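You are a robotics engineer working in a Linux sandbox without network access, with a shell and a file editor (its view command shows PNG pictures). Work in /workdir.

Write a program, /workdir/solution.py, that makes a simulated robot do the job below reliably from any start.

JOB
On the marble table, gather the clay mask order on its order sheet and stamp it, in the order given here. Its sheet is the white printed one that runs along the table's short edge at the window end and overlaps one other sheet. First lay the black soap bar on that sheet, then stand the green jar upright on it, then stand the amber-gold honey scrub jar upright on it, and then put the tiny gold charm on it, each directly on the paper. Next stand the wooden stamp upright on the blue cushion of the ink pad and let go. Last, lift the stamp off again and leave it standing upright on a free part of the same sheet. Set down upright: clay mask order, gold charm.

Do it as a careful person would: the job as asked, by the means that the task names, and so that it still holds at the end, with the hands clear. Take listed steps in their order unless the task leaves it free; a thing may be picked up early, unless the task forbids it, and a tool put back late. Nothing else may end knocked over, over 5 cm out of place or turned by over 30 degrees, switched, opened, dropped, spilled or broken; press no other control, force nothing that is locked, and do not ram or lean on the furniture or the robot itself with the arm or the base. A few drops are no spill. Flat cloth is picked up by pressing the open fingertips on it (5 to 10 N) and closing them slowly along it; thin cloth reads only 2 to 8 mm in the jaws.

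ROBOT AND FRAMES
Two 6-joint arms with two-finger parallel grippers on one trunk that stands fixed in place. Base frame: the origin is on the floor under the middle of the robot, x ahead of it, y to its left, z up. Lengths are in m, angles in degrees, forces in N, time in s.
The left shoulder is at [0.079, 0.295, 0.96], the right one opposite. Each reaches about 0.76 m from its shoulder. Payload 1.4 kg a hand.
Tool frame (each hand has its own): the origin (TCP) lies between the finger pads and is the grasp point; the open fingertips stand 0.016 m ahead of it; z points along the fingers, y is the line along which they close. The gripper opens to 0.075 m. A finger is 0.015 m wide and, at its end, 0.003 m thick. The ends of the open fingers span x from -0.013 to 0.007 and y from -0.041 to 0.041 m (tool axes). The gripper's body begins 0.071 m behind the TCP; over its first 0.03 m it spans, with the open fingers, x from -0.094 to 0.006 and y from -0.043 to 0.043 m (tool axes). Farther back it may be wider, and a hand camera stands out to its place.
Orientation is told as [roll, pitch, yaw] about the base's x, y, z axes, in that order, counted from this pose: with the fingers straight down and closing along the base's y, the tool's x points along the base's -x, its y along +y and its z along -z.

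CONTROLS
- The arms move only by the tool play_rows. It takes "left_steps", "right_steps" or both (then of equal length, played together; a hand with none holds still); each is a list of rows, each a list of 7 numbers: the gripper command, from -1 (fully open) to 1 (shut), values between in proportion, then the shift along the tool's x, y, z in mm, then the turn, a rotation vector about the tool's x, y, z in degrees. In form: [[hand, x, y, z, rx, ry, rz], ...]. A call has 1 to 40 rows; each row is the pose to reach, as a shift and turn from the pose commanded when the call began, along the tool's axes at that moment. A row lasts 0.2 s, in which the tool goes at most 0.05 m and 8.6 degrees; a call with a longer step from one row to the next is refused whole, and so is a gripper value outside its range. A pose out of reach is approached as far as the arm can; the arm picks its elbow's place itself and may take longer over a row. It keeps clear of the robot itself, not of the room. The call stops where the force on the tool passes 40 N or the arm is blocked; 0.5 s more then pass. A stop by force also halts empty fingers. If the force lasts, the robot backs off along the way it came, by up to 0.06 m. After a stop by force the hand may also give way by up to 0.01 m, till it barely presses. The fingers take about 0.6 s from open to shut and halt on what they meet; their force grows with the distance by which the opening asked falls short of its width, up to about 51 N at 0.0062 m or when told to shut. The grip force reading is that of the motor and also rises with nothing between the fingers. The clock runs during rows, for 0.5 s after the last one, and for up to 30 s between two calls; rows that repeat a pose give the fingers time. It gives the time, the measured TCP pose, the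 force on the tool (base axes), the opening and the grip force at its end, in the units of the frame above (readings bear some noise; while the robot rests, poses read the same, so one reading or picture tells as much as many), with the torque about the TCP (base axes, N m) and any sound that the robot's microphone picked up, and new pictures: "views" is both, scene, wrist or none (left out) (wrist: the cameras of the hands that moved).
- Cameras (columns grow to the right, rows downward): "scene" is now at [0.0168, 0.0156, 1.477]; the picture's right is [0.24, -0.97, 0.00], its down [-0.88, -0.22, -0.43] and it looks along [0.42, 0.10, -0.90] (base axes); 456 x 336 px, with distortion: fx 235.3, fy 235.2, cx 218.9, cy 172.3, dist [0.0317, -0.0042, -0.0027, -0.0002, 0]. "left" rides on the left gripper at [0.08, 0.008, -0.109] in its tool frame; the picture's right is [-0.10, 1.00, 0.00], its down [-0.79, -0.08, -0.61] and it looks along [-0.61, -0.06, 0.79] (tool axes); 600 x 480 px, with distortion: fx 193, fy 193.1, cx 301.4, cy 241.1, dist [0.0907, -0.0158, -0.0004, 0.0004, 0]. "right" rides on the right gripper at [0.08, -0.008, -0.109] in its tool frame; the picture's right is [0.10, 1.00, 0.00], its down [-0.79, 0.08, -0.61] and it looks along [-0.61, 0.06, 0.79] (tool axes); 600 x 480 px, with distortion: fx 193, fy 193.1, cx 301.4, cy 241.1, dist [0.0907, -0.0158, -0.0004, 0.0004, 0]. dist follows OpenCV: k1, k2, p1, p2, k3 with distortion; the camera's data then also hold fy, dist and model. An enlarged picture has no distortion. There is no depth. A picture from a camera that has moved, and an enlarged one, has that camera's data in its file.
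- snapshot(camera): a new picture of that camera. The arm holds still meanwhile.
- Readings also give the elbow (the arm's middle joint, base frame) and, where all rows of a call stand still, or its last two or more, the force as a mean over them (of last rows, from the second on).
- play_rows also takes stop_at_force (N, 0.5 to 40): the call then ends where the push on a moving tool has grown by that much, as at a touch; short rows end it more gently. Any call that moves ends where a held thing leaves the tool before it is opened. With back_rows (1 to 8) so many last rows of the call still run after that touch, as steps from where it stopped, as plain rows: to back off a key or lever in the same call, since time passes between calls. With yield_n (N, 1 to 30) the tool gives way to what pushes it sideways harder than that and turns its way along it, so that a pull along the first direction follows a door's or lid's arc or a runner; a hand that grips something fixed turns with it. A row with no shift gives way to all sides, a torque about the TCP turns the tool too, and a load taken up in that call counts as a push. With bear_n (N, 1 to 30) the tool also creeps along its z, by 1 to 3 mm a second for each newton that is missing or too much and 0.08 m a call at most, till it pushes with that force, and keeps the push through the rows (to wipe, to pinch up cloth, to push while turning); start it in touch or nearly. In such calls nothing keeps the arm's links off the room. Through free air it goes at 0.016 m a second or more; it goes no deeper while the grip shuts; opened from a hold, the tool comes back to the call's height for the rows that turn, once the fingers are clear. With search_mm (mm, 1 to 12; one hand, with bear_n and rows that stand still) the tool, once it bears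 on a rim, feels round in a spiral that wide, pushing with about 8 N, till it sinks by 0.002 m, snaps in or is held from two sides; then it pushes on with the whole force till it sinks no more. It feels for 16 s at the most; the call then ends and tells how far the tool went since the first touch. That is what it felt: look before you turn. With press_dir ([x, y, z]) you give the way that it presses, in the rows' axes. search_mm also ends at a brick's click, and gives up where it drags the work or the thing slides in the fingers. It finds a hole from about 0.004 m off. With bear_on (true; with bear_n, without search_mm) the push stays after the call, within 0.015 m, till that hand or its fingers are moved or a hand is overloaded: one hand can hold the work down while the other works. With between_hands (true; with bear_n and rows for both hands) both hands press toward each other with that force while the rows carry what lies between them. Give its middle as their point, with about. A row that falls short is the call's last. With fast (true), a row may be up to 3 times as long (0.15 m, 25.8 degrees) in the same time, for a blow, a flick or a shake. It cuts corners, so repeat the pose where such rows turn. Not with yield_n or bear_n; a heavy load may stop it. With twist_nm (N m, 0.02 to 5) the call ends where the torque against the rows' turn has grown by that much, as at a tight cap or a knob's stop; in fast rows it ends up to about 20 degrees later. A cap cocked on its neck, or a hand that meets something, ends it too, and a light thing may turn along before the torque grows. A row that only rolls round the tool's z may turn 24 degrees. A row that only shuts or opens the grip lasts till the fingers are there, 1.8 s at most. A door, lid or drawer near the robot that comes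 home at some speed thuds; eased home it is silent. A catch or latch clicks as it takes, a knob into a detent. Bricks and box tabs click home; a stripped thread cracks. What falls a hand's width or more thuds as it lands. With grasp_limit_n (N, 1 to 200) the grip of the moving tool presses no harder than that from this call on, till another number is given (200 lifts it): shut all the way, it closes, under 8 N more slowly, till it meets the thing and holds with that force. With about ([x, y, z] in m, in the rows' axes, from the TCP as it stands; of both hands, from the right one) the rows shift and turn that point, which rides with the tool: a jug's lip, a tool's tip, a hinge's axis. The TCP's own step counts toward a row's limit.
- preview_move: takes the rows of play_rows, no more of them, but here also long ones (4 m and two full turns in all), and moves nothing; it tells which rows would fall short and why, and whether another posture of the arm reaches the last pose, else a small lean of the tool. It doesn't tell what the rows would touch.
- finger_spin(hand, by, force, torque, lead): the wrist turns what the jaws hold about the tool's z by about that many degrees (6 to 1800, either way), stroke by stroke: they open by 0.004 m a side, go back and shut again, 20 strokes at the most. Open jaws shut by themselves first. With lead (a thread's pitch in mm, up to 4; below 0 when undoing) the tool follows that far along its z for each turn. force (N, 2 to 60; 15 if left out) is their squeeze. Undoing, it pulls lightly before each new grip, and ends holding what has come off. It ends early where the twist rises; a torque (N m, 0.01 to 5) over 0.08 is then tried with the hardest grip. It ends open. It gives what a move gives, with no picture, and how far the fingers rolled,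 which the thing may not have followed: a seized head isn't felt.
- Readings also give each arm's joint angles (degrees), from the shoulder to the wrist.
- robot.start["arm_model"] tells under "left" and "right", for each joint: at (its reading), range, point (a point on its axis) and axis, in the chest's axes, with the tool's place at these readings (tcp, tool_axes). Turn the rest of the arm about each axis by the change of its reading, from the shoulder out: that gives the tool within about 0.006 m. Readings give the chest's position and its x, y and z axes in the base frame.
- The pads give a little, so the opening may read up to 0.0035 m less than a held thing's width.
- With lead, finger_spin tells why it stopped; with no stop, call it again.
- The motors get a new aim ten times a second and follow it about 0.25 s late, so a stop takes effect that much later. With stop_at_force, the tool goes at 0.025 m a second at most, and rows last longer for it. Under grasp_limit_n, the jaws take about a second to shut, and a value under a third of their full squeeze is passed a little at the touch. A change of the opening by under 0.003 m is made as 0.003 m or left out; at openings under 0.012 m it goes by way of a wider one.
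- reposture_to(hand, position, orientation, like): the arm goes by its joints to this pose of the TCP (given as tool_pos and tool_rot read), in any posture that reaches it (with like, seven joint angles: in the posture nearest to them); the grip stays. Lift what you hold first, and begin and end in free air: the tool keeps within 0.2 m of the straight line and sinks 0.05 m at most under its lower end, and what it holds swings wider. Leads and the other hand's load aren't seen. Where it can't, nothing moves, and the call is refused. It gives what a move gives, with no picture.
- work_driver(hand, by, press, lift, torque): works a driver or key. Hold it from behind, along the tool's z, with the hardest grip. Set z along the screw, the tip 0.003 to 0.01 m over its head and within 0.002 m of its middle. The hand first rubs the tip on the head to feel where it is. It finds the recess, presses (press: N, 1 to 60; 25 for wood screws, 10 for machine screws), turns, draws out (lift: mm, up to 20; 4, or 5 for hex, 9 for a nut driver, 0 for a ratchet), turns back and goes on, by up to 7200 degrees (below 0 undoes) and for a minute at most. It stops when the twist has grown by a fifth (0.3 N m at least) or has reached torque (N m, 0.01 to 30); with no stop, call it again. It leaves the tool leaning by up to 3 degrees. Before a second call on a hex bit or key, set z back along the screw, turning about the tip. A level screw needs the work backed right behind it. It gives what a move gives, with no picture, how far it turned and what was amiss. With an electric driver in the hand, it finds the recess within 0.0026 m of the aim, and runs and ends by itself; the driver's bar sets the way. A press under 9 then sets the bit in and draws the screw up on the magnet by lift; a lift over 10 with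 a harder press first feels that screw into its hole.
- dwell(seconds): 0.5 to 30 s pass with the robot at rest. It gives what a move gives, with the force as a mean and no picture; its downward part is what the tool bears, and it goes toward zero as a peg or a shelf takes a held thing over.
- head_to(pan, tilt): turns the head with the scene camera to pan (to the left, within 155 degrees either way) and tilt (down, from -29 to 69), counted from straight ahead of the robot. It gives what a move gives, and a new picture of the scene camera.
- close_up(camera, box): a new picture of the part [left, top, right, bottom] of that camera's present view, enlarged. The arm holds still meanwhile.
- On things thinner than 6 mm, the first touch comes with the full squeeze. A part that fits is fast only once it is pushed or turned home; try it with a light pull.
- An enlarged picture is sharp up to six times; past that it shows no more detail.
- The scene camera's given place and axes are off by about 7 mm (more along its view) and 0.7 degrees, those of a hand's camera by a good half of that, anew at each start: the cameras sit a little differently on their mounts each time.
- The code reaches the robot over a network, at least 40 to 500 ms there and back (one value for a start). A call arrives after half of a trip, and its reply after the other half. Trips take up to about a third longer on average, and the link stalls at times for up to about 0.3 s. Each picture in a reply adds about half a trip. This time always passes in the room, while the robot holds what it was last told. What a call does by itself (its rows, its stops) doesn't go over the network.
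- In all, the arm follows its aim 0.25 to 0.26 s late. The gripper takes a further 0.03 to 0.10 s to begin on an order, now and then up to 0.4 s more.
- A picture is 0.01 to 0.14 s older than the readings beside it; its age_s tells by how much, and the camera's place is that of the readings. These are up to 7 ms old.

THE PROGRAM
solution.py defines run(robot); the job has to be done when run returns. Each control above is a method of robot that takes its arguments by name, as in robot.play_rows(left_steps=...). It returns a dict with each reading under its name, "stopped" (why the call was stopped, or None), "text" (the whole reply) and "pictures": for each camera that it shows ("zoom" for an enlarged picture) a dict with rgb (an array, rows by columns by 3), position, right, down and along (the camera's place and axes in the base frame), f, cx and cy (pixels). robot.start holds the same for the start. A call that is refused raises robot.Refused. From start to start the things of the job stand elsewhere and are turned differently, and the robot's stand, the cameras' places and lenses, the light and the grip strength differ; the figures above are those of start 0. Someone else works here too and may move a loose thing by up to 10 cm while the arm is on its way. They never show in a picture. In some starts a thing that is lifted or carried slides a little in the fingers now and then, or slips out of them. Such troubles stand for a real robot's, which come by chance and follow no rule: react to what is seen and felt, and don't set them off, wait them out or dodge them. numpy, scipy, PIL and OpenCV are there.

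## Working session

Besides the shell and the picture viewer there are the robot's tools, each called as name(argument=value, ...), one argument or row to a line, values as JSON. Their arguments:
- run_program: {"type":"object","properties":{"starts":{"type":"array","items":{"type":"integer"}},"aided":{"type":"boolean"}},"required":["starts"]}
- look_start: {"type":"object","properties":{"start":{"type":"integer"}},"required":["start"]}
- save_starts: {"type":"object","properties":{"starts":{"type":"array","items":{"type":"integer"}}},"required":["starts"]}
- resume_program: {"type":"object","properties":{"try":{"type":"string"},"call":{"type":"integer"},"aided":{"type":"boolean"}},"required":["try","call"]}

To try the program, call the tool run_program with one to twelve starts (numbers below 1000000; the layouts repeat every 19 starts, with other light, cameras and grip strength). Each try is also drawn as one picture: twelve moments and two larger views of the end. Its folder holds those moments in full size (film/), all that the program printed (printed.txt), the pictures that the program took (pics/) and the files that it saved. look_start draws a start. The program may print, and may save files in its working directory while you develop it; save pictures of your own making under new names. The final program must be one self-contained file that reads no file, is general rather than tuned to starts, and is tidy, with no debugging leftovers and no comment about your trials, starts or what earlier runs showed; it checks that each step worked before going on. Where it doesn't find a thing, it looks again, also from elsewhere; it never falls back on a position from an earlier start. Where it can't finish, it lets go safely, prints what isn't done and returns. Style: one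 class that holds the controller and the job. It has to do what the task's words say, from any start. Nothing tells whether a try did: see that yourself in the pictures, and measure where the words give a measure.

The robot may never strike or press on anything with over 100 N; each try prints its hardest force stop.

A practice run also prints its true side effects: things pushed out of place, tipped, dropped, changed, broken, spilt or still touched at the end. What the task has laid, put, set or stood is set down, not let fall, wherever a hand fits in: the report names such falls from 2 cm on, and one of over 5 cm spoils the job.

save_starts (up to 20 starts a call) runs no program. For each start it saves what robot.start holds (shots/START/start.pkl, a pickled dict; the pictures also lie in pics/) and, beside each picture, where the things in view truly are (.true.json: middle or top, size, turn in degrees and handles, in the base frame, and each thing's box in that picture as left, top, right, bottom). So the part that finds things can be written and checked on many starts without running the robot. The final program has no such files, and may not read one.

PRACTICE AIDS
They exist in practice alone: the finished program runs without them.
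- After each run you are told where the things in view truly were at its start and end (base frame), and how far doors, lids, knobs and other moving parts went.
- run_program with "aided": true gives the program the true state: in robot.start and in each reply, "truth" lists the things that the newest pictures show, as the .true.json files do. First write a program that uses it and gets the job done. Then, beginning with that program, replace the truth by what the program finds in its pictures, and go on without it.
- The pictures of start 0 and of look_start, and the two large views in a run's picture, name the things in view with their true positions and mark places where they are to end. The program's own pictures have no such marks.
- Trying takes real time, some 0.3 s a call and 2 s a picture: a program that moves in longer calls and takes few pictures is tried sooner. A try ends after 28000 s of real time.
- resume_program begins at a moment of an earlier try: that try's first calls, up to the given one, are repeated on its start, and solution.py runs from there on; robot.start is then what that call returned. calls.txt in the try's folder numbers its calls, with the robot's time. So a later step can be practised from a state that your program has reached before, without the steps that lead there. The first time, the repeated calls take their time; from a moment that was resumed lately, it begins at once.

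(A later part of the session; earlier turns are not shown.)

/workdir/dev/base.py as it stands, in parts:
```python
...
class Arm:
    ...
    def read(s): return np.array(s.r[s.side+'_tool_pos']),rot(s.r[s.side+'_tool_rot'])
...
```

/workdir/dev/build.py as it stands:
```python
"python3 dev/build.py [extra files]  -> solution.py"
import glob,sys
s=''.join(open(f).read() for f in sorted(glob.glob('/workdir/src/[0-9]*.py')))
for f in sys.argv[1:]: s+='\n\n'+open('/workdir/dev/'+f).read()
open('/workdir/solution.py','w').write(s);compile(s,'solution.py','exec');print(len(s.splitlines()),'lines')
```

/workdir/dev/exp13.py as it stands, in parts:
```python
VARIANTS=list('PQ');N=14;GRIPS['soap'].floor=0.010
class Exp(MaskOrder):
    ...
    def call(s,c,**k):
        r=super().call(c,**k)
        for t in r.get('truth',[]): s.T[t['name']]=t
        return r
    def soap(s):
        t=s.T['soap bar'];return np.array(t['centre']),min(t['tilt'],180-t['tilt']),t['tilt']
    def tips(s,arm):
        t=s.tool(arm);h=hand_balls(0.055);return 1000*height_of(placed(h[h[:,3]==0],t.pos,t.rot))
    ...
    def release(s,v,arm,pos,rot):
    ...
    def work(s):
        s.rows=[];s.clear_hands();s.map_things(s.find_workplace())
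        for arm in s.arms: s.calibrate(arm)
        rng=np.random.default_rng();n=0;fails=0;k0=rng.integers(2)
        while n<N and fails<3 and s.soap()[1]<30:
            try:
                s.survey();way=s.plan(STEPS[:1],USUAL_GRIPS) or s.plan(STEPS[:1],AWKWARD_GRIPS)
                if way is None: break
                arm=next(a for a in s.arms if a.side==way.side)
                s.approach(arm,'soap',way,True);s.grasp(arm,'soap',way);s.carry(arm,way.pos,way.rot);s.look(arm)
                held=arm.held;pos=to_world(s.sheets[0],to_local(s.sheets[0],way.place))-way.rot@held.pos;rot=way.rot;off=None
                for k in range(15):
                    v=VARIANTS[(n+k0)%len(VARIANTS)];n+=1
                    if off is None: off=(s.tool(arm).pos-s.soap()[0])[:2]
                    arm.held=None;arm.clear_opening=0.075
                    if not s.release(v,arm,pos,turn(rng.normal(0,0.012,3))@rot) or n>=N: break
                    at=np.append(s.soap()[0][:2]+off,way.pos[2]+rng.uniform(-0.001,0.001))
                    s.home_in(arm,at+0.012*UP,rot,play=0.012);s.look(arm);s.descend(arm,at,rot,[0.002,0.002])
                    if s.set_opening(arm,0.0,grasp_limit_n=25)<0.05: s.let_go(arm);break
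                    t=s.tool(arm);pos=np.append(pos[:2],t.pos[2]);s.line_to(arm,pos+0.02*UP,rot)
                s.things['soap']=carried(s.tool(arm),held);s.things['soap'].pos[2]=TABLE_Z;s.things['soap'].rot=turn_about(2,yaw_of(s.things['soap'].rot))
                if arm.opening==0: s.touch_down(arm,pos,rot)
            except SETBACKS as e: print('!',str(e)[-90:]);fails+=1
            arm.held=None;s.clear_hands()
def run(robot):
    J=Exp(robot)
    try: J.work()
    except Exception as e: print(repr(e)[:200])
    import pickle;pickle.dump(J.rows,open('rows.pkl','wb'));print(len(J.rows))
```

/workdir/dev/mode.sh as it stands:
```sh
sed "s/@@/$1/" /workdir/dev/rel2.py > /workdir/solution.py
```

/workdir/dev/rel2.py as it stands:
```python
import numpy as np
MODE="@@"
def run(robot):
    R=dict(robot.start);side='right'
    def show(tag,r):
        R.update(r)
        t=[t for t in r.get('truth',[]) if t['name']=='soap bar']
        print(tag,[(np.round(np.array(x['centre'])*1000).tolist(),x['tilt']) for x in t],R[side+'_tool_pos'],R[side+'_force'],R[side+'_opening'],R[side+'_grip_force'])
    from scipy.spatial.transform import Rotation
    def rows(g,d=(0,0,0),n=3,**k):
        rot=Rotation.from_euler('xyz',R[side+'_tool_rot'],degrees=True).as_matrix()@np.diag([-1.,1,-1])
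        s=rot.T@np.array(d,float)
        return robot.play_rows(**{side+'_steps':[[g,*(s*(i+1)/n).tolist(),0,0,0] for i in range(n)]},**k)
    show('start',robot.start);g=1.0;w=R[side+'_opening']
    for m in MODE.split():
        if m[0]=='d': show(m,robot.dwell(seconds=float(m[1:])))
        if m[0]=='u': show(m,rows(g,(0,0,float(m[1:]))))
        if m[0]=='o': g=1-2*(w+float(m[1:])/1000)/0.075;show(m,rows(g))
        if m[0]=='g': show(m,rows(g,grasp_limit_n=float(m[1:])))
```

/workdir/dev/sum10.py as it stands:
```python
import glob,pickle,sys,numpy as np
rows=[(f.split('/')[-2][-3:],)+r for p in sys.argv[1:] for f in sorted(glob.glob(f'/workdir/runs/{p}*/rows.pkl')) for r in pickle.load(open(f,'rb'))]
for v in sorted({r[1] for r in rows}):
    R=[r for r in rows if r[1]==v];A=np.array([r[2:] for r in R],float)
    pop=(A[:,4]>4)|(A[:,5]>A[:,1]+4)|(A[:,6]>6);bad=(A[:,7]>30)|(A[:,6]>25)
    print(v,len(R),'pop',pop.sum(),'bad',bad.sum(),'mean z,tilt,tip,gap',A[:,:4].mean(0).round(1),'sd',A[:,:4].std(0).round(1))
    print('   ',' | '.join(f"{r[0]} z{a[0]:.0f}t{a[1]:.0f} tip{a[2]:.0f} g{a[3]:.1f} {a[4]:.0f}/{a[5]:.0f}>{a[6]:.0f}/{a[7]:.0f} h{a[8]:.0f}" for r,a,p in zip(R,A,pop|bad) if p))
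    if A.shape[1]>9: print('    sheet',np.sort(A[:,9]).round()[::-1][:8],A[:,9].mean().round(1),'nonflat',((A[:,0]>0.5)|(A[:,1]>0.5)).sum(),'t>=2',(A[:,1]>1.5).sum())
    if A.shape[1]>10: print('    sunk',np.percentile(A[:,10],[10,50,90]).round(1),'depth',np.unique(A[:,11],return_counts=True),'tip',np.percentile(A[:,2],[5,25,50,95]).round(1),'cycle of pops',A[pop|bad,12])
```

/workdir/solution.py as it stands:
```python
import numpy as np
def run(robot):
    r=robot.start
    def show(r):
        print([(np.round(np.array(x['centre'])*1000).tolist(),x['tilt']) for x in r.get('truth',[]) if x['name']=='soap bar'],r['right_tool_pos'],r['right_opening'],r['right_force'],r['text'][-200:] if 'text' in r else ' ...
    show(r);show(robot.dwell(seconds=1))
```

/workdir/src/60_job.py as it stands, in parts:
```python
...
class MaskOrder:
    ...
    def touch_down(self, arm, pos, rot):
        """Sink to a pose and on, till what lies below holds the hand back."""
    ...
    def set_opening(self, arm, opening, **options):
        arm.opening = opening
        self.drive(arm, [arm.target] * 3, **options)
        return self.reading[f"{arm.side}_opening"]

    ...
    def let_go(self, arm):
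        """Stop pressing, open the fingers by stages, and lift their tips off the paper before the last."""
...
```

resume_program(
  try="079_start243",
  call=48,
  aided=true,
)

```text
start 243: the program ran to its end; ended at 105 s after 1 calls; force stops 0; side effects: soap bar tipped; soap bar was let fall 3 cm into its place; picture: runs/081_start243/film.png
truly, at the start (base frame, m): soap bar middle [0.692, -0.232, 0.772], turned -114.0 degrees; clay mask order sheet middle [0.634, 0.021, 0.76], its own corners [[0.607, 0.201, 0.76], [0.455, 0.055, 0.76], [0.662, -0.159, 0.76], [0.813, -0.013, 0.76]], 100% lying open; clay mask jar middle [0.53, -0.092, 0.784], turned -135.0 degrees; scrub jar middle [0.467, -0.028, 0.786], turned -135.0 degrees; rubber stamp middle [0.448, 0.248, 0.798], turned -1.0 degrees; ink pad top [0.343, 0.102, 0.774], turned -9.0 degrees; ink pad middle [0.349, 0.138, 0.768], turned -9.0 degrees; jar lid middle [0.467, -0.028, 0.809], turned -135.0 degrees; jar lid middle [0.527, 0.336, 0.807], turned -120.0 degrees; jar lid middle [0.53, -0.092, 0.805], turned -135.0 degrees; cream jar middle [0.527, 0.336, 0.785], turned -120.0 degrees
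truly, at the end (base frame, m): soap bar middle [0.719, -0.031, 0.773], turned -13.0 degrees; clay mask order sheet middle [0.634, 0.022, 0.76], its own corners [[0.609, 0.202, 0.76], [0.456, 0.059, 0.76], [0.659, -0.158, 0.76], [0.812, -0.014, 0.76]], 100% lying open; clay mask jar middle [0.53, -0.092, 0.784], turned -135.0 degrees; scrub jar middle [0.467, -0.028, 0.786], turned -135.0 degrees; rubber stamp middle [0.448, 0.248, 0.798], turned -1.0 degrees; ink pad top [0.343, 0.102, 0.774], turned -9.0 degrees; jar lid middle [0.53, -0.092, 0.805], turned -135.0 degrees; jar lid middle [0.467, -0.028, 0.809], turned -135.0 degrees; bath salts order sheet middle [0.786, 0.09, 0.76], its own corners [[0.752, -0.088, 0.761], [0.965, 0.118, 0.76], [0.819, 0.269, 0.76], [0.606, 0.063, 0.76]], 100% lying open; packed mailer middle [0.926, -0.196, 0.782], turned -135.0 degrees; ink pad middle [0.349, 0.138, 0.768], turned -9.0 degrees; jar lid middle [0.527, 0.336, 0.807], turned -120.0 degrees; placemat middle [0.762, 0.329, 0.762], its own corners [[0.679, 0.551, 0.762], [0.615, 0.325, 0.762], [0.691, 0.102, 0.763], [0.887, 0.323, 0.762]], 100% lying open; cream jar middle [0.527, 0.336, 0.785], turned -120.0 degrees; packed mailer middle [1.074, 0.054, 0.803], turned -135.0 degrees
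[([719.0, -31.0, 773.0], 180)] [0.6555, -0.0653, 0.7873] 0.0606 [1.1, 0.5, -1.4]  1.084]
right joints allow a turn about the tool's z of: [140.0, -90.0]
chest position: [0.0, -0.0001, 0.96]
chest axes: [[1.0, 0.0, 0.0], [0.0, 1.0, 0.0], [0.0, 0.0, 1.0]]
head pan, tilt: [0.1, 51.9]
[([719.0, -31.0, 773.0], 180)] [0.6555, -0.0653, 0.7874] 0.0606 [1.7, 0.3, -1.8] .1, 0.0, 70.1, -5.0, 71.6, -22.5]
right_elbow: [0.3009, -0.2209, 1.084]
chest position: [0.0, -0.0001, 0.96]
chest axes: [[1.0, 0.0, 0.0], [0.0, 1.0, 0.0], [0.0, 0.0, 1.0]]
head pan, tilt: [0.1, 51.9]
```

```bash
cd /workdir; cp dev/solution_v079.py solution.py; for p in $(ls runs/*/rows.pkl | cut -d/ -f2 | cut -c1-3 | sort -u); do echo "== $p"; python3 dev/sum10.py $p; done 2>&1 | cut -c1-600; for e in 10 11 12; do echo "--- exp$e"; sed -n '/def release/,/def work/p' dev/exp$e.py; done
```

```text
== 062
Traceback (most recent call last):
  File "/workdir/dev/sum10.py", line 5, in <module>
    pop=(A[:,4]>4)|(A[:,5]>A[:,1]+4)|(A[:,6]>6);bad=(A[:,7]>30)|(A[:,6]>25)
                                      ~^^^^^
IndexError: index 6 is out of bounds for axis 1 with size 6
== 075
A 16 pop 2 bad 1 mean z,tilt,tip,gap [0.6 0.9 4.3 5.6] sd [0.6 1.2 3.2 0.9]
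    224 z1t3 tip5 g6.1 6/0>7/3 h48 | 224 z1t2 tip-1 g5.0 32/90>32/88 h35
B 15 pop 0 bad 0 mean z,tilt,tip,gap [0.2 0.2 4.1 3.4] sd [0.4 0.4 2.  1. ]
    
C 14 pop 0 bad 0 mean z,tilt,tip,gap [0.5 0.6 4.9 3.3] sd [0.5 0.7 3.  0.9]
    
D 15 pop 2 bad 1 mean z,tilt,tip,gap [1.6 1.3 4.6 3. ] sd [0.6 0.9 3.5 0.5]
    223 z1t1 tip8 g3.4 80/90>80/89 h32 | 224 z3t2 tip6 g2.6 4/0>4/2 h39
E 14 pop 2 bad 2 mean z,tilt,tip,gap [1.6 2.1 5.8 3.1] sd [0.7 1.2 2.7 0.5]
    231 z2t3 tip4 g3.9 5/16>427/2 h47 | 235 z2t2 tip6 g3.0 34/90>34/88 h38
== 076
B 23 pop 2 bad 1 mean z,tilt,tip,gap [0.7 1.  4.7 3.1] sd [0.5 1.  2.3 1.5]
    231 z1t1 tip5 g1.0 6/0>5/1 h46 | 235 z1t2 tip8 g4.4 35/77>27/88 h33
    sheet [9. 5. 5. 4. 3. 2. 2. 2.] 2.2 nonflat 16 t>=2 7
F 19 pop 4 bad 2 mean z,tilt,tip,gap [0.6 0.7 4.9 3.2] sd [0.6 0.8 3.7 1. ]
    221 z2t3 tip1 g4.5 4/0>5/3 h51 | 223 z1t1 tip0 g3.6 56/0>56/1 h48 | 224 z1t1 tip13 g1.5 7/0>7/1 h48 | 231 z0t0 tip-0 g2.9 55/90>54/90 h47
    sheet [35. 19. 14. 12.  8.  6.  4.  4.] 6.8 nonflat 11 t>=2 2
G 17 pop 3 bad 2 mean z,tilt,tip,gap [0.2 0.4 3.3 3. ] sd [0.5 1.2 3.8 0.9]
    221 z2t5 tip6 g3.5 10/0>10/5 h51 | 221 z0t0 tip3 g3.9 16/90>16/90 h41 | 224 z0t0 tip-1 g3.3 33/90>34/90 h43
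    sheet [19. 12. 12.  8.  7.  7.  5.  5.] 5.9 nonflat 3 t>=2 1
== 077
D 46 pop 0 bad 0 mean z,tilt,tip,gap [1.2 1.  7.6 3. ] sd [1.  0.7 4.4 0.4]
    
E 44 pop 0 bad 0 mean z,tilt,tip,gap [0.7 0.8 6.  3. ] sd [0.7 0.9 3.6 0.3]
    
== 078
P 64 pop 9 bad 4 mean z,tilt,tip,gap [0.6 0.8 7.9 3.1] sd [0.7 1.  3.4 0.8]
    221 z0t0 tip12 g3.1 18/44>4/180 h53 | 226 z0t0 tip4 g3.3 6/0>6/0 h31 | 227 z1t2 tip10 g2.8 30/38>26/178 h43 | 227 z1t2 tip6 g1.7 8/0>8/2 h47 | 228 z1t2 tip15 g1.0 14/0>14/2 h32 | 228 z1t1 tip8 g3.7 19/90>19/89 h28 | 230 z1t2 tip6 g4.2 5/0>6/2 h39 | 232 z0t0 tip5 g3.4 15/32>9/180 h40 | 235 z1t2 tip12 g3.0 7/0>7/2 h34
    sheet [14. 13. 12. 12. 10. 10.  9.  9.] 3.9 nonflat 31 t>=2 14
    sunk [0.3 0.9 2.8] depth (array([6.]), array([64])) tip [ 1.3  5.7  7.9 12.9] cycle of pops [ 6.  1.  4.  6.  4. 10.  5.  6.  3.]
Q 59 pop 8 bad 5 mean z,tilt,tip,gap [0.4 0.6 3.3 3.4] sd [0.9 1.  3.7 0.9]
    221 z5t5 tip7 g3.9 5/0>5/5 h53 | 221 z2t2 tip5 g4.3 23/34>21/178 h52 | 222 z0t0 tip3 g3.4 34/90>34/90 h29 | 224 z1t1 tip-1 g5.4 88/0>87/179 h52 | 227 z0t0 tip3 g4.9 10/18>57/180 h45 | 230 z0t0 tip3 g4.6 5/0>6/0 h40 | 230 z0t0 tip11 g4.2 6/0>7/0 h41 | 234 z2t1 tip2 g5.6 34/61>44/179 h38
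    sheet [22. 19. 17. 12. 12. 12. 11.  9.] 5.0 nonflat 23 t>=2 7
    sunk [2.2 3.8 7.3] depth (array([ 8., 14., 20., 26.]), array([ 9, 11, 14, 25])) tip [-1.5 -0.1  3.2  9.4] cycle of pops [ 7. 13.  1.  3.  7.  4.  6.  7.]
--- exp10
    def release(s,v,arm,pos,rot):
        W=arm.side+'_opening'
        if v in 'D': s.descend(arm,pos,rot,[0.016,0.008,0.004,0.0018,0.0018])
        else: s.touch_down(arm,pos,rot)
        if v in 'ABC':
            aim=tool_pose(arm.side,arm.target,arm.errors);s.set_opening(arm,0.0,grasp_limit_n=1)
            s.press(arm,aim.pos,aim.rot,0.006);s.call('dwell',seconds=10.0)
        if v in 'CE': s.relieve(arm);s.call('dwell',seconds=2.0)
        a=s.soap();tip=s.tips(arm);w=s.reading[W]
        s.set_opening(arm,w+(0.005 if v=='A' else 0.003));b=s.soap();gap=s.reading[W]-0.055
        if v!='A': s.call('dwell',seconds=1.5)
        s.let_go(arm);c=s.soap()
        d1,d2=np.linalg.norm(b[0]-a[0])*1000,np.linalg.norm(c[0]-a[0])*1000
        s.rows.append((v,a[0][2]*1000-772,a[1],tip,gap*1000,d1,b[1],d2,abs(c[2]-a[2]),np.degrees(np.arccos(-rot[2,2]))))
        return d2<6 and c[1]<3
    def work(s):
--- exp11
    def release(s,v,arm,pos,rot):
        W=arm.side+'_opening'
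        sh=lambda:np.array(s.T['clay mask order sheet']['own_corners']);sh0=sh()
        s.touch_down(arm,pos,rot)
        aim=tool_pose(arm.side,arm.target,arm.errors);s.set_opening(arm,0.0,grasp_limit_n=1)
        s.press(arm,aim.pos,aim.rot,dict(B=0.006,F=0.014,G=0.024)[v]);s.call('dwell',seconds=6.0)
        a=s.soap();tip=s.tips(arm);w=s.reading[W]
        s.set_opening(arm,w+0.003);b=s.soap();gap=s.reading[W]-0.055
        s.let_go(arm);c=s.soap()
        d1,d2=np.linalg.norm(b[0]-a[0])*1000,np.linalg.norm(c[0]-a[0])*1000
        s.rows.append((v,a[0][2]*1000-772,a[1],tip,gap*1000,d1,b[1],d2,abs(c[2]-a[2]),np.degrees(np.arccos(-rot[2,2])),1000*np.linalg.norm(sh()-sh0,axis=1).max()))
        return d2<6 and c[1]<3
    def work(s):
--- exp12
    def release(s,v,arm,pos,rot):
        W=arm.side+'_opening'
        if v in 'D': s.descend(arm,pos,rot,[0.016,0.008,0.004,0.0018,0.0018])
        else: s.touch_down(arm,pos,rot)
        if v in 'ABC':
            aim=tool_pose(arm.side,arm.target,arm.errors);s.set_opening(arm,0.0,grasp_limit_n=1)
            s.press(arm,aim.pos,aim.rot,0.006);s.call('dwell',seconds=10.0)
        if v in 'CE': s.relieve(arm);pass
        a=s.soap();tip=s.tips(arm);w=s.reading[W]
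        s.set_opening(arm,w+(0.005 if v=='A' else 0.003));b=s.soap();gap=s.reading[W]-0.055
        
        s.let_go(arm);c=s.soap()
        d1,d2=np.linalg.norm(b[0]-a[0])*1000,np.linalg.norm(c[0]-a[0])*1000
        s.rows.append((v,a[0][2]*1000-772,a[1],tip,gap*1000,d1,b[1],d2,abs(c[2]-a[2]),np.degrees(np.arccos(-rot[2,2]))))
        return d2<6 and c[1]<3
    def work(s):
```

```bash
cd /workdir; bash dev/mode.sh "g1 d1 d3 d10 d20"
```

```text
(no output)
```

resume_program(
  try="079_start243",
  call=43,
  aided=true,
)

```text
start 243: the program ran to its end; ended at 124 s after 5 calls; force stops 0; side effects: soap bar is still touched; order is still touched; picture: runs/082_start243/film.png
truly, at the start (base frame, m): soap bar middle [0.692, -0.232, 0.772], turned -114.0 degrees; clay mask order sheet middle [0.634, 0.021, 0.76], its own corners [[0.607, 0.201, 0.76], [0.455, 0.055, 0.76], [0.662, -0.159, 0.76], [0.813, -0.013, 0.76]], 100% lying open; clay mask jar middle [0.53, -0.092, 0.784], turned -135.0 degrees; scrub jar middle [0.467, -0.028, 0.786], turned -135.0 degrees; rubber stamp middle [0.448, 0.248, 0.798], turned -1.0 degrees; ink pad top [0.343, 0.102, 0.774], turned -9.0 degrees; ink pad middle [0.349, 0.138, 0.768], turned -9.0 degrees; jar lid middle [0.467, -0.028, 0.809], turned -135.0 degrees; jar lid middle [0.527, 0.336, 0.807], turned -120.0 degrees; jar lid middle [0.53, -0.092, 0.805], turned -135.0 degrees; cream jar middle [0.527, 0.336, 0.785], turned -120.0 degrees
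truly, at the end (base frame, m): soap bar middle [0.654, -0.072, 0.773], turned -134.0 degrees; clay mask order sheet middle [0.636, 0.022, 0.76], its own corners [[0.613, 0.203, 0.76], [0.458, 0.061, 0.76], [0.659, -0.158, 0.76], [0.814, -0.016, 0.76]], 100% lying open; clay mask jar middle [0.53, -0.092, 0.784], turned -135.0 degrees; scrub jar middle [0.467, -0.028, 0.786], turned -135.0 degrees; rubber stamp middle [0.448, 0.248, 0.798], turned -1.0 degrees; ink pad top [0.343, 0.102, 0.774], turned -9.0 degrees; jar lid middle [0.53, -0.092, 0.805], turned -135.0 degrees; jar lid middle [0.467, -0.028, 0.809], turned -135.0 degrees; bath salts order sheet middle [0.785, 0.09, 0.76], its own corners [[0.751, -0.089, 0.76], [0.965, 0.117, 0.76], [0.819, 0.268, 0.76], [0.605, 0.062, 0.76]], 100% lying open; packed mailer middle [0.926, -0.196, 0.782], turned -135.0 degrees; ink pad middle [0.349, 0.138, 0.768], turned -9.0 degrees; jar lid middle [0.527, 0.336, 0.807], turned -120.0 degrees; placemat middle [0.762, 0.329, 0.762], its own corners [[0.679, 0.551, 0.762], [0.615, 0.325, 0.762], [0.69, 0.102, 0.763], [0.887, 0.323, 0.762]], 100% lying open; cream jar middle [0.527, 0.336, 0.785], turned -120.0 degrees; packed mailer middle [1.074, 0.054, 0.803], turned -135.0 degrees
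start [([653.0, -76.0, 773.0], 1)] [0.6575, -0.0641, 0.7858] [0.2, -0.1, 1.4] 0.0554 20.2
g1 [([653.0, -76.0, 773.0], 1)] [0.6573, -0.0639, 0.7857] [-0.5, -0.1, 1.1] 0.0558 5.3
d1 [([653.0, -75.0, 773.0], 1)] [0.6574, -0.0638, 0.7858] [0.2, -0.4, 1.4] 0.0558 6.1
d3 [([653.0, -75.0, 773.0], 1)] [0.6575, -0.0636, 0.7858] [1.3, -0.3, -0.1] 0.0558 5.5
d10 [([653.0, -73.0, 773.0], 1)] [0.6576, -0.0621, 0.7855] [-9.8, -4.2, 2.4] 0.0556 5.5
d20 [([654.0, -72.0, 773.0], 1)] [0.6576, -0.0609, 0.7855] [-6.1, -2.5, 0.9] 0.0556 6.3
```

resume_program(
  try="079_start243",
  call=42,
  aided=true,
)

```text
start 243: the program ran to its end; ended at 123 s after 5 calls; force stops 0; side effects: soap bar is still touched; picture: runs/083_start243/film.png
truly, at the start (base frame, m): soap bar middle [0.692, -0.232, 0.772], turned -114.0 degrees; clay mask order sheet middle [0.634, 0.021, 0.76], its own corners [[0.607, 0.201, 0.76], [0.455, 0.055, 0.76], [0.662, -0.159, 0.76], [0.813, -0.013, 0.76]], 100% lying open; clay mask jar middle [0.53, -0.092, 0.784], turned -135.0 degrees; scrub jar middle [0.467, -0.028, 0.786], turned -135.0 degrees; rubber stamp middle [0.448, 0.248, 0.798], turned -1.0 degrees; ink pad top [0.343, 0.102, 0.774], turned -9.0 degrees; ink pad middle [0.349, 0.138, 0.768], turned -9.0 degrees; jar lid middle [0.467, -0.028, 0.809], turned -135.0 degrees; jar lid middle [0.527, 0.336, 0.807], turned -120.0 degrees; jar lid middle [0.53, -0.092, 0.805], turned -135.0 degrees; cream jar middle [0.527, 0.336, 0.785], turned -120.0 degrees
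truly, at the end (base frame, m): soap bar middle [0.652, -0.073, 0.78], turned -134.0 degrees; clay mask order sheet middle [0.634, 0.021, 0.76], its own corners [[0.607, 0.201, 0.76], [0.455, 0.055, 0.76], [0.662, -0.159, 0.76], [0.813, -0.013, 0.76]], 100% lying open; clay mask jar middle [0.53, -0.092, 0.784], turned -135.0 degrees; scrub jar middle [0.467, -0.028, 0.786], turned -135.0 degrees; rubber stamp middle [0.448, 0.248, 0.798], turned -1.0 degrees; ink pad top [0.343, 0.102, 0.774], turned -9.0 degrees; jar lid middle [0.53, -0.092, 0.805], turned -135.0 degrees; jar lid middle [0.467, -0.028, 0.809], turned -135.0 degrees; bath salts order sheet middle [0.785, 0.09, 0.76], its own corners [[0.751, -0.089, 0.76], [0.965, 0.117, 0.76], [0.819, 0.268, 0.76], [0.605, 0.062, 0.76]], 100% lying open; packed mailer middle [0.926, -0.196, 0.782], turned -135.0 degrees; ink pad middle [0.349, 0.138, 0.768], turned -9.0 degrees; jar lid middle [0.527, 0.336, 0.807], turned -120.0 degrees; placemat middle [0.762, 0.329, 0.762], its own corners [[0.679, 0.551, 0.762], [0.615, 0.325, 0.762], [0.69, 0.102, 0.763], [0.887, 0.323, 0.762]], 100% lying open; cream jar middle [0.527, 0.336, 0.785], turned -120.0 degrees; packed mailer middle [1.074, 0.054, 0.803], turned -135.0 degrees
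start [([656.0, -75.0, 788.0], 2)] [0.6599, -0.0637, 0.801] [1.0, 0.1, 1.5] 0.0554 20.3
g1 [([655.0, -75.0, 786.0], 1)] [0.6593, -0.0635, 0.7987] [-6.6, -1.5, 2.1] 0.0558 5.7
d1 [([654.0, -74.0, 783.0], 1)] [0.6582, -0.0627, 0.7965] [-4.8, -2.2, -0.6] 0.0558 6.3
d3 [([652.0, -73.0, 781.0], 1)] [0.6573, -0.0632, 0.7944] [-3.6, -1.6, -0.1] 0.0558 5.7
d10 [([652.0, -73.0, 780.0], 1)] [0.6568, -0.0635, 0.7936] [3.6, 2.0, -1.5] 0.0558 6.2
d20 [([652.0, -73.0, 780.0], 1)] [0.6568, -0.0635, 0.7933] [3.8, 1.3, -1.2] 0.0558 5.8
```

```bash
cd /workdir; bash dev/mode.sh "o0.6 d1 d3 o1.2 d1 g25 o2 o-3 o0.5 o0"
```

```text
(no output)
```

resume_program(
  try="079_start243",
  call=43,
  aided=true,
)

```text
start 243: the program ran to its end; ended at 103 s after 10 calls; force stops 0; side effects: soap bar is still touched; picture: runs/084_start243/film.png
truly, at the start (base frame, m): soap bar middle [0.692, -0.232, 0.772], turned -114.0 degrees; clay mask order sheet middle [0.634, 0.021, 0.76], its own corners [[0.607, 0.201, 0.76], [0.455, 0.055, 0.76], [0.662, -0.159, 0.76], [0.813, -0.013, 0.76]], 100% lying open; clay mask jar middle [0.53, -0.092, 0.784], turned -135.0 degrees; scrub jar middle [0.467, -0.028, 0.786], turned -135.0 degrees; rubber stamp middle [0.448, 0.248, 0.798], turned -1.0 degrees; ink pad top [0.343, 0.102, 0.774], turned -9.0 degrees; ink pad middle [0.349, 0.138, 0.768], turned -9.0 degrees; jar lid middle [0.467, -0.028, 0.809], turned -135.0 degrees; jar lid middle [0.527, 0.336, 0.807], turned -120.0 degrees; jar lid middle [0.53, -0.092, 0.805], turned -135.0 degrees; cream jar middle [0.527, 0.336, 0.785], turned -120.0 degrees
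truly, at the end (base frame, m): soap bar middle [0.653, -0.077, 0.772], turned -134.0 degrees; clay mask order sheet middle [0.634, 0.021, 0.76], its own corners [[0.607, 0.201, 0.76], [0.456, 0.056, 0.76], [0.661, -0.159, 0.76], [0.813, -0.014, 0.76]], 100% lying open; clay mask jar middle [0.53, -0.092, 0.784], turned -135.0 degrees; scrub jar middle [0.467, -0.028, 0.786], turned -135.0 degrees; rubber stamp middle [0.448, 0.248, 0.798], turned -1.0 degrees; ink pad top [0.343, 0.102, 0.774], turned -9.0 degrees; jar lid middle [0.53, -0.092, 0.805], turned -135.0 degrees; jar lid middle [0.467, -0.028, 0.809], turned -135.0 degrees; bath salts order sheet middle [0.785, 0.09, 0.76], its own corners [[0.752, -0.089, 0.76], [0.965, 0.118, 0.76], [0.819, 0.269, 0.76], [0.606, 0.062, 0.76]], 100% lying open; packed mailer middle [0.926, -0.196, 0.782], turned -135.0 degrees; ink pad middle [0.349, 0.138, 0.768], turned -9.0 degrees; jar lid middle [0.527, 0.336, 0.807], turned -120.0 degrees; placemat middle [0.762, 0.329, 0.762], its own corners [[0.679, 0.551, 0.762], [0.615, 0.325, 0.762], [0.69, 0.102, 0.763], [0.887, 0.323, 0.762]], 100% lying open; cream jar middle [0.527, 0.336, 0.785], turned -120.0 degrees; packed mailer middle [1.074, 0.054, 0.803], turned -135.0 degrees
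start [([653.0, -76.0, 773.0], 1)] [0.6575, -0.0641, 0.7858] [0.2, -0.1, 1.4] 0.0554 20.2
o0.6 [([654.0, -77.0, 772.0], 0)] [0.6597, -0.0628, 0.7883] [-1.0, 0.0, 1.1] 0.0574 0.0
d1 [([654.0, -77.0, 772.0], 0)] [0.6597, -0.0627, 0.7882] [-0.5, -0.5, 1.4] 0.0574 0.1
d3 [([654.0, -77.0, 772.0], 0)] [0.6596, -0.0626, 0.7881] [0.3, -0.4, -0.3] 0.0574 0.1
o1.2 [([654.0, -77.0, 772.0], 0)] [0.6596, -0.0626, 0.788] [0.8, -0.2, 0.3] 0.0574 0.1
d1 [([654.0, -77.0, 772.0], 0)] [0.6595, -0.0626, 0.7879] [0.1, -0.7, 1.3] 0.0574 0.0
g25 [([654.0, -77.0, 772.0], 0)] [0.6595, -0.0625, 0.7879] [0.5, -0.4, 1.4] 0.0574 0.0
o2 [([654.0, -77.0, 772.0], 0)] [0.6595, -0.0625, 0.7878] [-0.9, -0.1, 0.7] 0.0574 0.1
o-3 [([653.0, -77.0, 773.0], 1)] [0.6595, -0.0627, 0.7879] [-0.6, -1.2, 1.5] 0.0556 21.7
o0.5 [([653.0, -77.0, 772.0], 0)] [0.66, -0.062, 0.7888] [-0.8, -0.6, 1.3] 0.0576 0.1
o0 [([653.0, -77.0, 772.0], 0)] [0.66, -0.0621, 0.7887] [-0.8, -1.6, 0.6] 0.056 8.3
```

```bash
cd /workdir; bash dev/mode.sh "o-2.7 g200 d1 o0.5 d1 o-2.7 o0.8 d1 o-2.7 o1.1 d1 o-5 o0.2 d1 o-5 o0.5 d1"
```

```text
(no output)
```

resume_program(
  try="079_start243",
  call=43,
  aided=true,
)

```text
start 243: the program ran to its end; ended at 117 s after 17 calls; force stops 0; side effects: soap bar is still touched; picture: runs/085_start243/film.png
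truly, at the start (base frame, m): soap bar middle [0.692, -0.232, 0.772], turned -114.0 degrees; clay mask order sheet middle [0.634, 0.021, 0.76], its own corners [[0.607, 0.201, 0.76], [0.455, 0.055, 0.76], [0.662, -0.159, 0.76], [0.813, -0.013, 0.76]], 100% lying open; clay mask jar middle [0.53, -0.092, 0.784], turned -135.0 degrees; scrub jar middle [0.467, -0.028, 0.786], turned -135.0 degrees; rubber stamp middle [0.448, 0.248, 0.798], turned -1.0 degrees; ink pad top [0.343, 0.102, 0.774], turned -9.0 degrees; ink pad middle [0.349, 0.138, 0.768], turned -9.0 degrees; jar lid middle [0.467, -0.028, 0.809], turned -135.0 degrees; jar lid middle [0.527, 0.336, 0.807], turned -120.0 degrees; jar lid middle [0.53, -0.092, 0.805], turned -135.0 degrees; cream jar middle [0.527, 0.336, 0.785], turned -120.0 degrees
truly, at the end (base frame, m): soap bar middle [0.654, -0.075, 0.772], turned -135.0 degrees; clay mask order sheet middle [0.634, 0.021, 0.76], its own corners [[0.607, 0.201, 0.76], [0.456, 0.055, 0.76], [0.661, -0.159, 0.76], [0.813, -0.013, 0.76]], 100% lying open; clay mask jar middle [0.53, -0.092, 0.784], turned -135.0 degrees; scrub jar middle [0.467, -0.028, 0.786], turned -135.0 degrees; rubber stamp middle [0.448, 0.248, 0.798], turned -1.0 degrees; ink pad top [0.343, 0.102, 0.774], turned -9.0 degrees; jar lid middle [0.53, -0.092, 0.805], turned -135.0 degrees; jar lid middle [0.467, -0.028, 0.809], turned -135.0 degrees; bath salts order sheet middle [0.785, 0.09, 0.76], its own corners [[0.751, -0.089, 0.76], [0.965, 0.117, 0.76], [0.819, 0.268, 0.76], [0.605, 0.062, 0.76]], 100% lying open; packed mailer middle [0.926, -0.196, 0.782], turned -135.0 degrees; ink pad middle [0.349, 0.138, 0.768], turned -9.0 degrees; jar lid middle [0.527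, 0.336, 0.807], turned -120.0 degrees; placemat middle [0.762, 0.329, 0.762], its own corners [[0.679, 0.551, 0.762], [0.615, 0.325, 0.762], [0.69, 0.102, 0.763], [0.887, 0.323, 0.762]], 100% lying open; cream jar middle [0.527, 0.336, 0.785], turned -120.0 degrees; packed mailer middle [1.074, 0.054, 0.803], turned -135.0 degrees
start [([653.0, -76.0, 773.0], 1)] [0.6575, -0.0641, 0.7858] [0.2, -0.1, 1.4] 0.0554 20.2
o-2.7 [([653.0, -76.0, 773.0], 1)] [0.6575, -0.064, 0.7859] [-0.4, -0.6, 0.4] 0.0554 20.5
g200 [([653.0, -76.0, 773.0], 1)] [0.6575, -0.0639, 0.7859] [0.0, -1.1, 1.5] 0.0552 28.5
d1 [([653.0, -75.0, 773.0], 1)] [0.6576, -0.0638, 0.7859] [1.1, -0.3, -0.2] 0.0552 28.0
o0.5 [([654.0, -76.0, 772.0], 0)] [0.6588, -0.063, 0.7871] [-3.8, -1.5, 1.1] 0.0558 13.6
d1 [([654.0, -75.0, 772.0], 0)] [0.6589, -0.063, 0.7871] [-3.2, -1.1, 1.6] 0.0558 14.3
o-2.7 [([654.0, -75.0, 772.0], 0)] [0.6589, -0.0629, 0.7871] [-3.0, -0.6, 1.8] 0.0556 27.8
o0.8 [([654.0, -75.0, 772.0], 0)] [0.6589, -0.0628, 0.7871] [-3.0, -1.5, 0.4] 0.0566 0.3
d1 [([654.0, -75.0, 772.0], 0)] [0.6589, -0.0627, 0.7871] [-3.4, -1.6, 1.2] 0.0566 0.0
o-2.7 [([654.0, -75.0, 772.0], 0)] [0.659, -0.0627, 0.7872] [-2.0, -1.3, 0.2] 0.0556 27.2
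o1.1 [([654.0, -75.0, 772.0], 0)] [0.6601, -0.062, 0.7889] [2.5, -0.1, 1.2] 0.0566 0.3
d1 [([654.0, -75.0, 772.0], 0)] [0.66, -0.062, 0.7888] [1.1, -0.1, 0.7] 0.0566 0.2
o-5 [([654.0, -75.0, 772.0], 0)] [0.6599, -0.0621, 0.7887] [-4.9, -1.2, 1.0] 0.0552 50.9
o0.2 [([654.0, -75.0, 772.0], 0)] [0.6599, -0.0619, 0.7888] [-0.8, 0.1, 0.8] 0.056 5.4
d1 [([654.0, -75.0, 772.0], 0)] [0.6599, -0.0619, 0.7887] [0.1, -0.3, 1.3] 0.056 5.2
o-5 [([654.0, -75.0, 773.0], 1)] [0.6599, -0.0617, 0.7887] [-1.6, -1.0, 0.5] 0.0548 51.5
o0.5 [([654.0, -75.0, 772.0], 0)] [0.6599, -0.0617, 0.7886] [-4.8, -0.7, 1.8] 0.0562 1.7
d1 [([654.0, -75.0, 772.0], 0)] [0.66, -0.0617, 0.7886] [-4.5, -1.3, 0.9] 0.0562 1.9
```

```bash
cd /workdir; python3 - <<'EOF'
s=open('dev/exp13.py').read()
a=s.index("    def release(");b=s.index("    def work(")
s=s[:a]+'''    def release(s,v,arm,pos,rot):
        W=arm.side+'_opening';G=arm.side+'_grip_force'
        sh=lambda:np.array(s.T['clay mask order sheet']['own_corners']);sh0=sh()
        w=s.reading[W];s.set_opening(arm,w-0.003,grasp_limit_n=200)
        s.touch_down(arm,pos,rot)
        a=s.soap();tip=s.tips(arm);w=s.reading[W];rel=(sh(),dict(s.T['soap bar']))
        s.set_opening(arm,w+0.001);s.call('dwell',seconds=1.5);b=s.soap();gap=s.reading[W]-w;f=s.reading[G]
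        s.let_go(arm);c=s.soap()
        d1,d2=np.linalg.norm(b[0]-a[0])*1000,np.linalg.norm(c[0]-a[0])*1000
        s.rows.append((v,a[0][2]*1000-772,a[1],tip,gap*1000,d1,b[1],d2,abs(c[2]-a[2]),np.degrees(np.arccos(-rot[2,2])),1000*np.linalg.norm(sh()-sh0,axis=1).max(),f,w*1000,len(s.rows)))
        s.rel.append(rel)
        return d2<6 and c[1]<3
'''+s[b:]
s=s.replace("VARIANTS=list('PQ');N=14;GRIPS['soap'].floor=0.010","VARIANTS=list('T');N=14").replace("s.rows=[];","s.rows=[];s.rel=[];").replace("print(len(J.rows))","pickle.dump(J.rel,open('rel.pkl','wb'));print(len(J.rows))")
open('dev/exp14.py','w').write(s)
EOF
python3 dev/build.py exp14.py
```

```text
1529 lines
```

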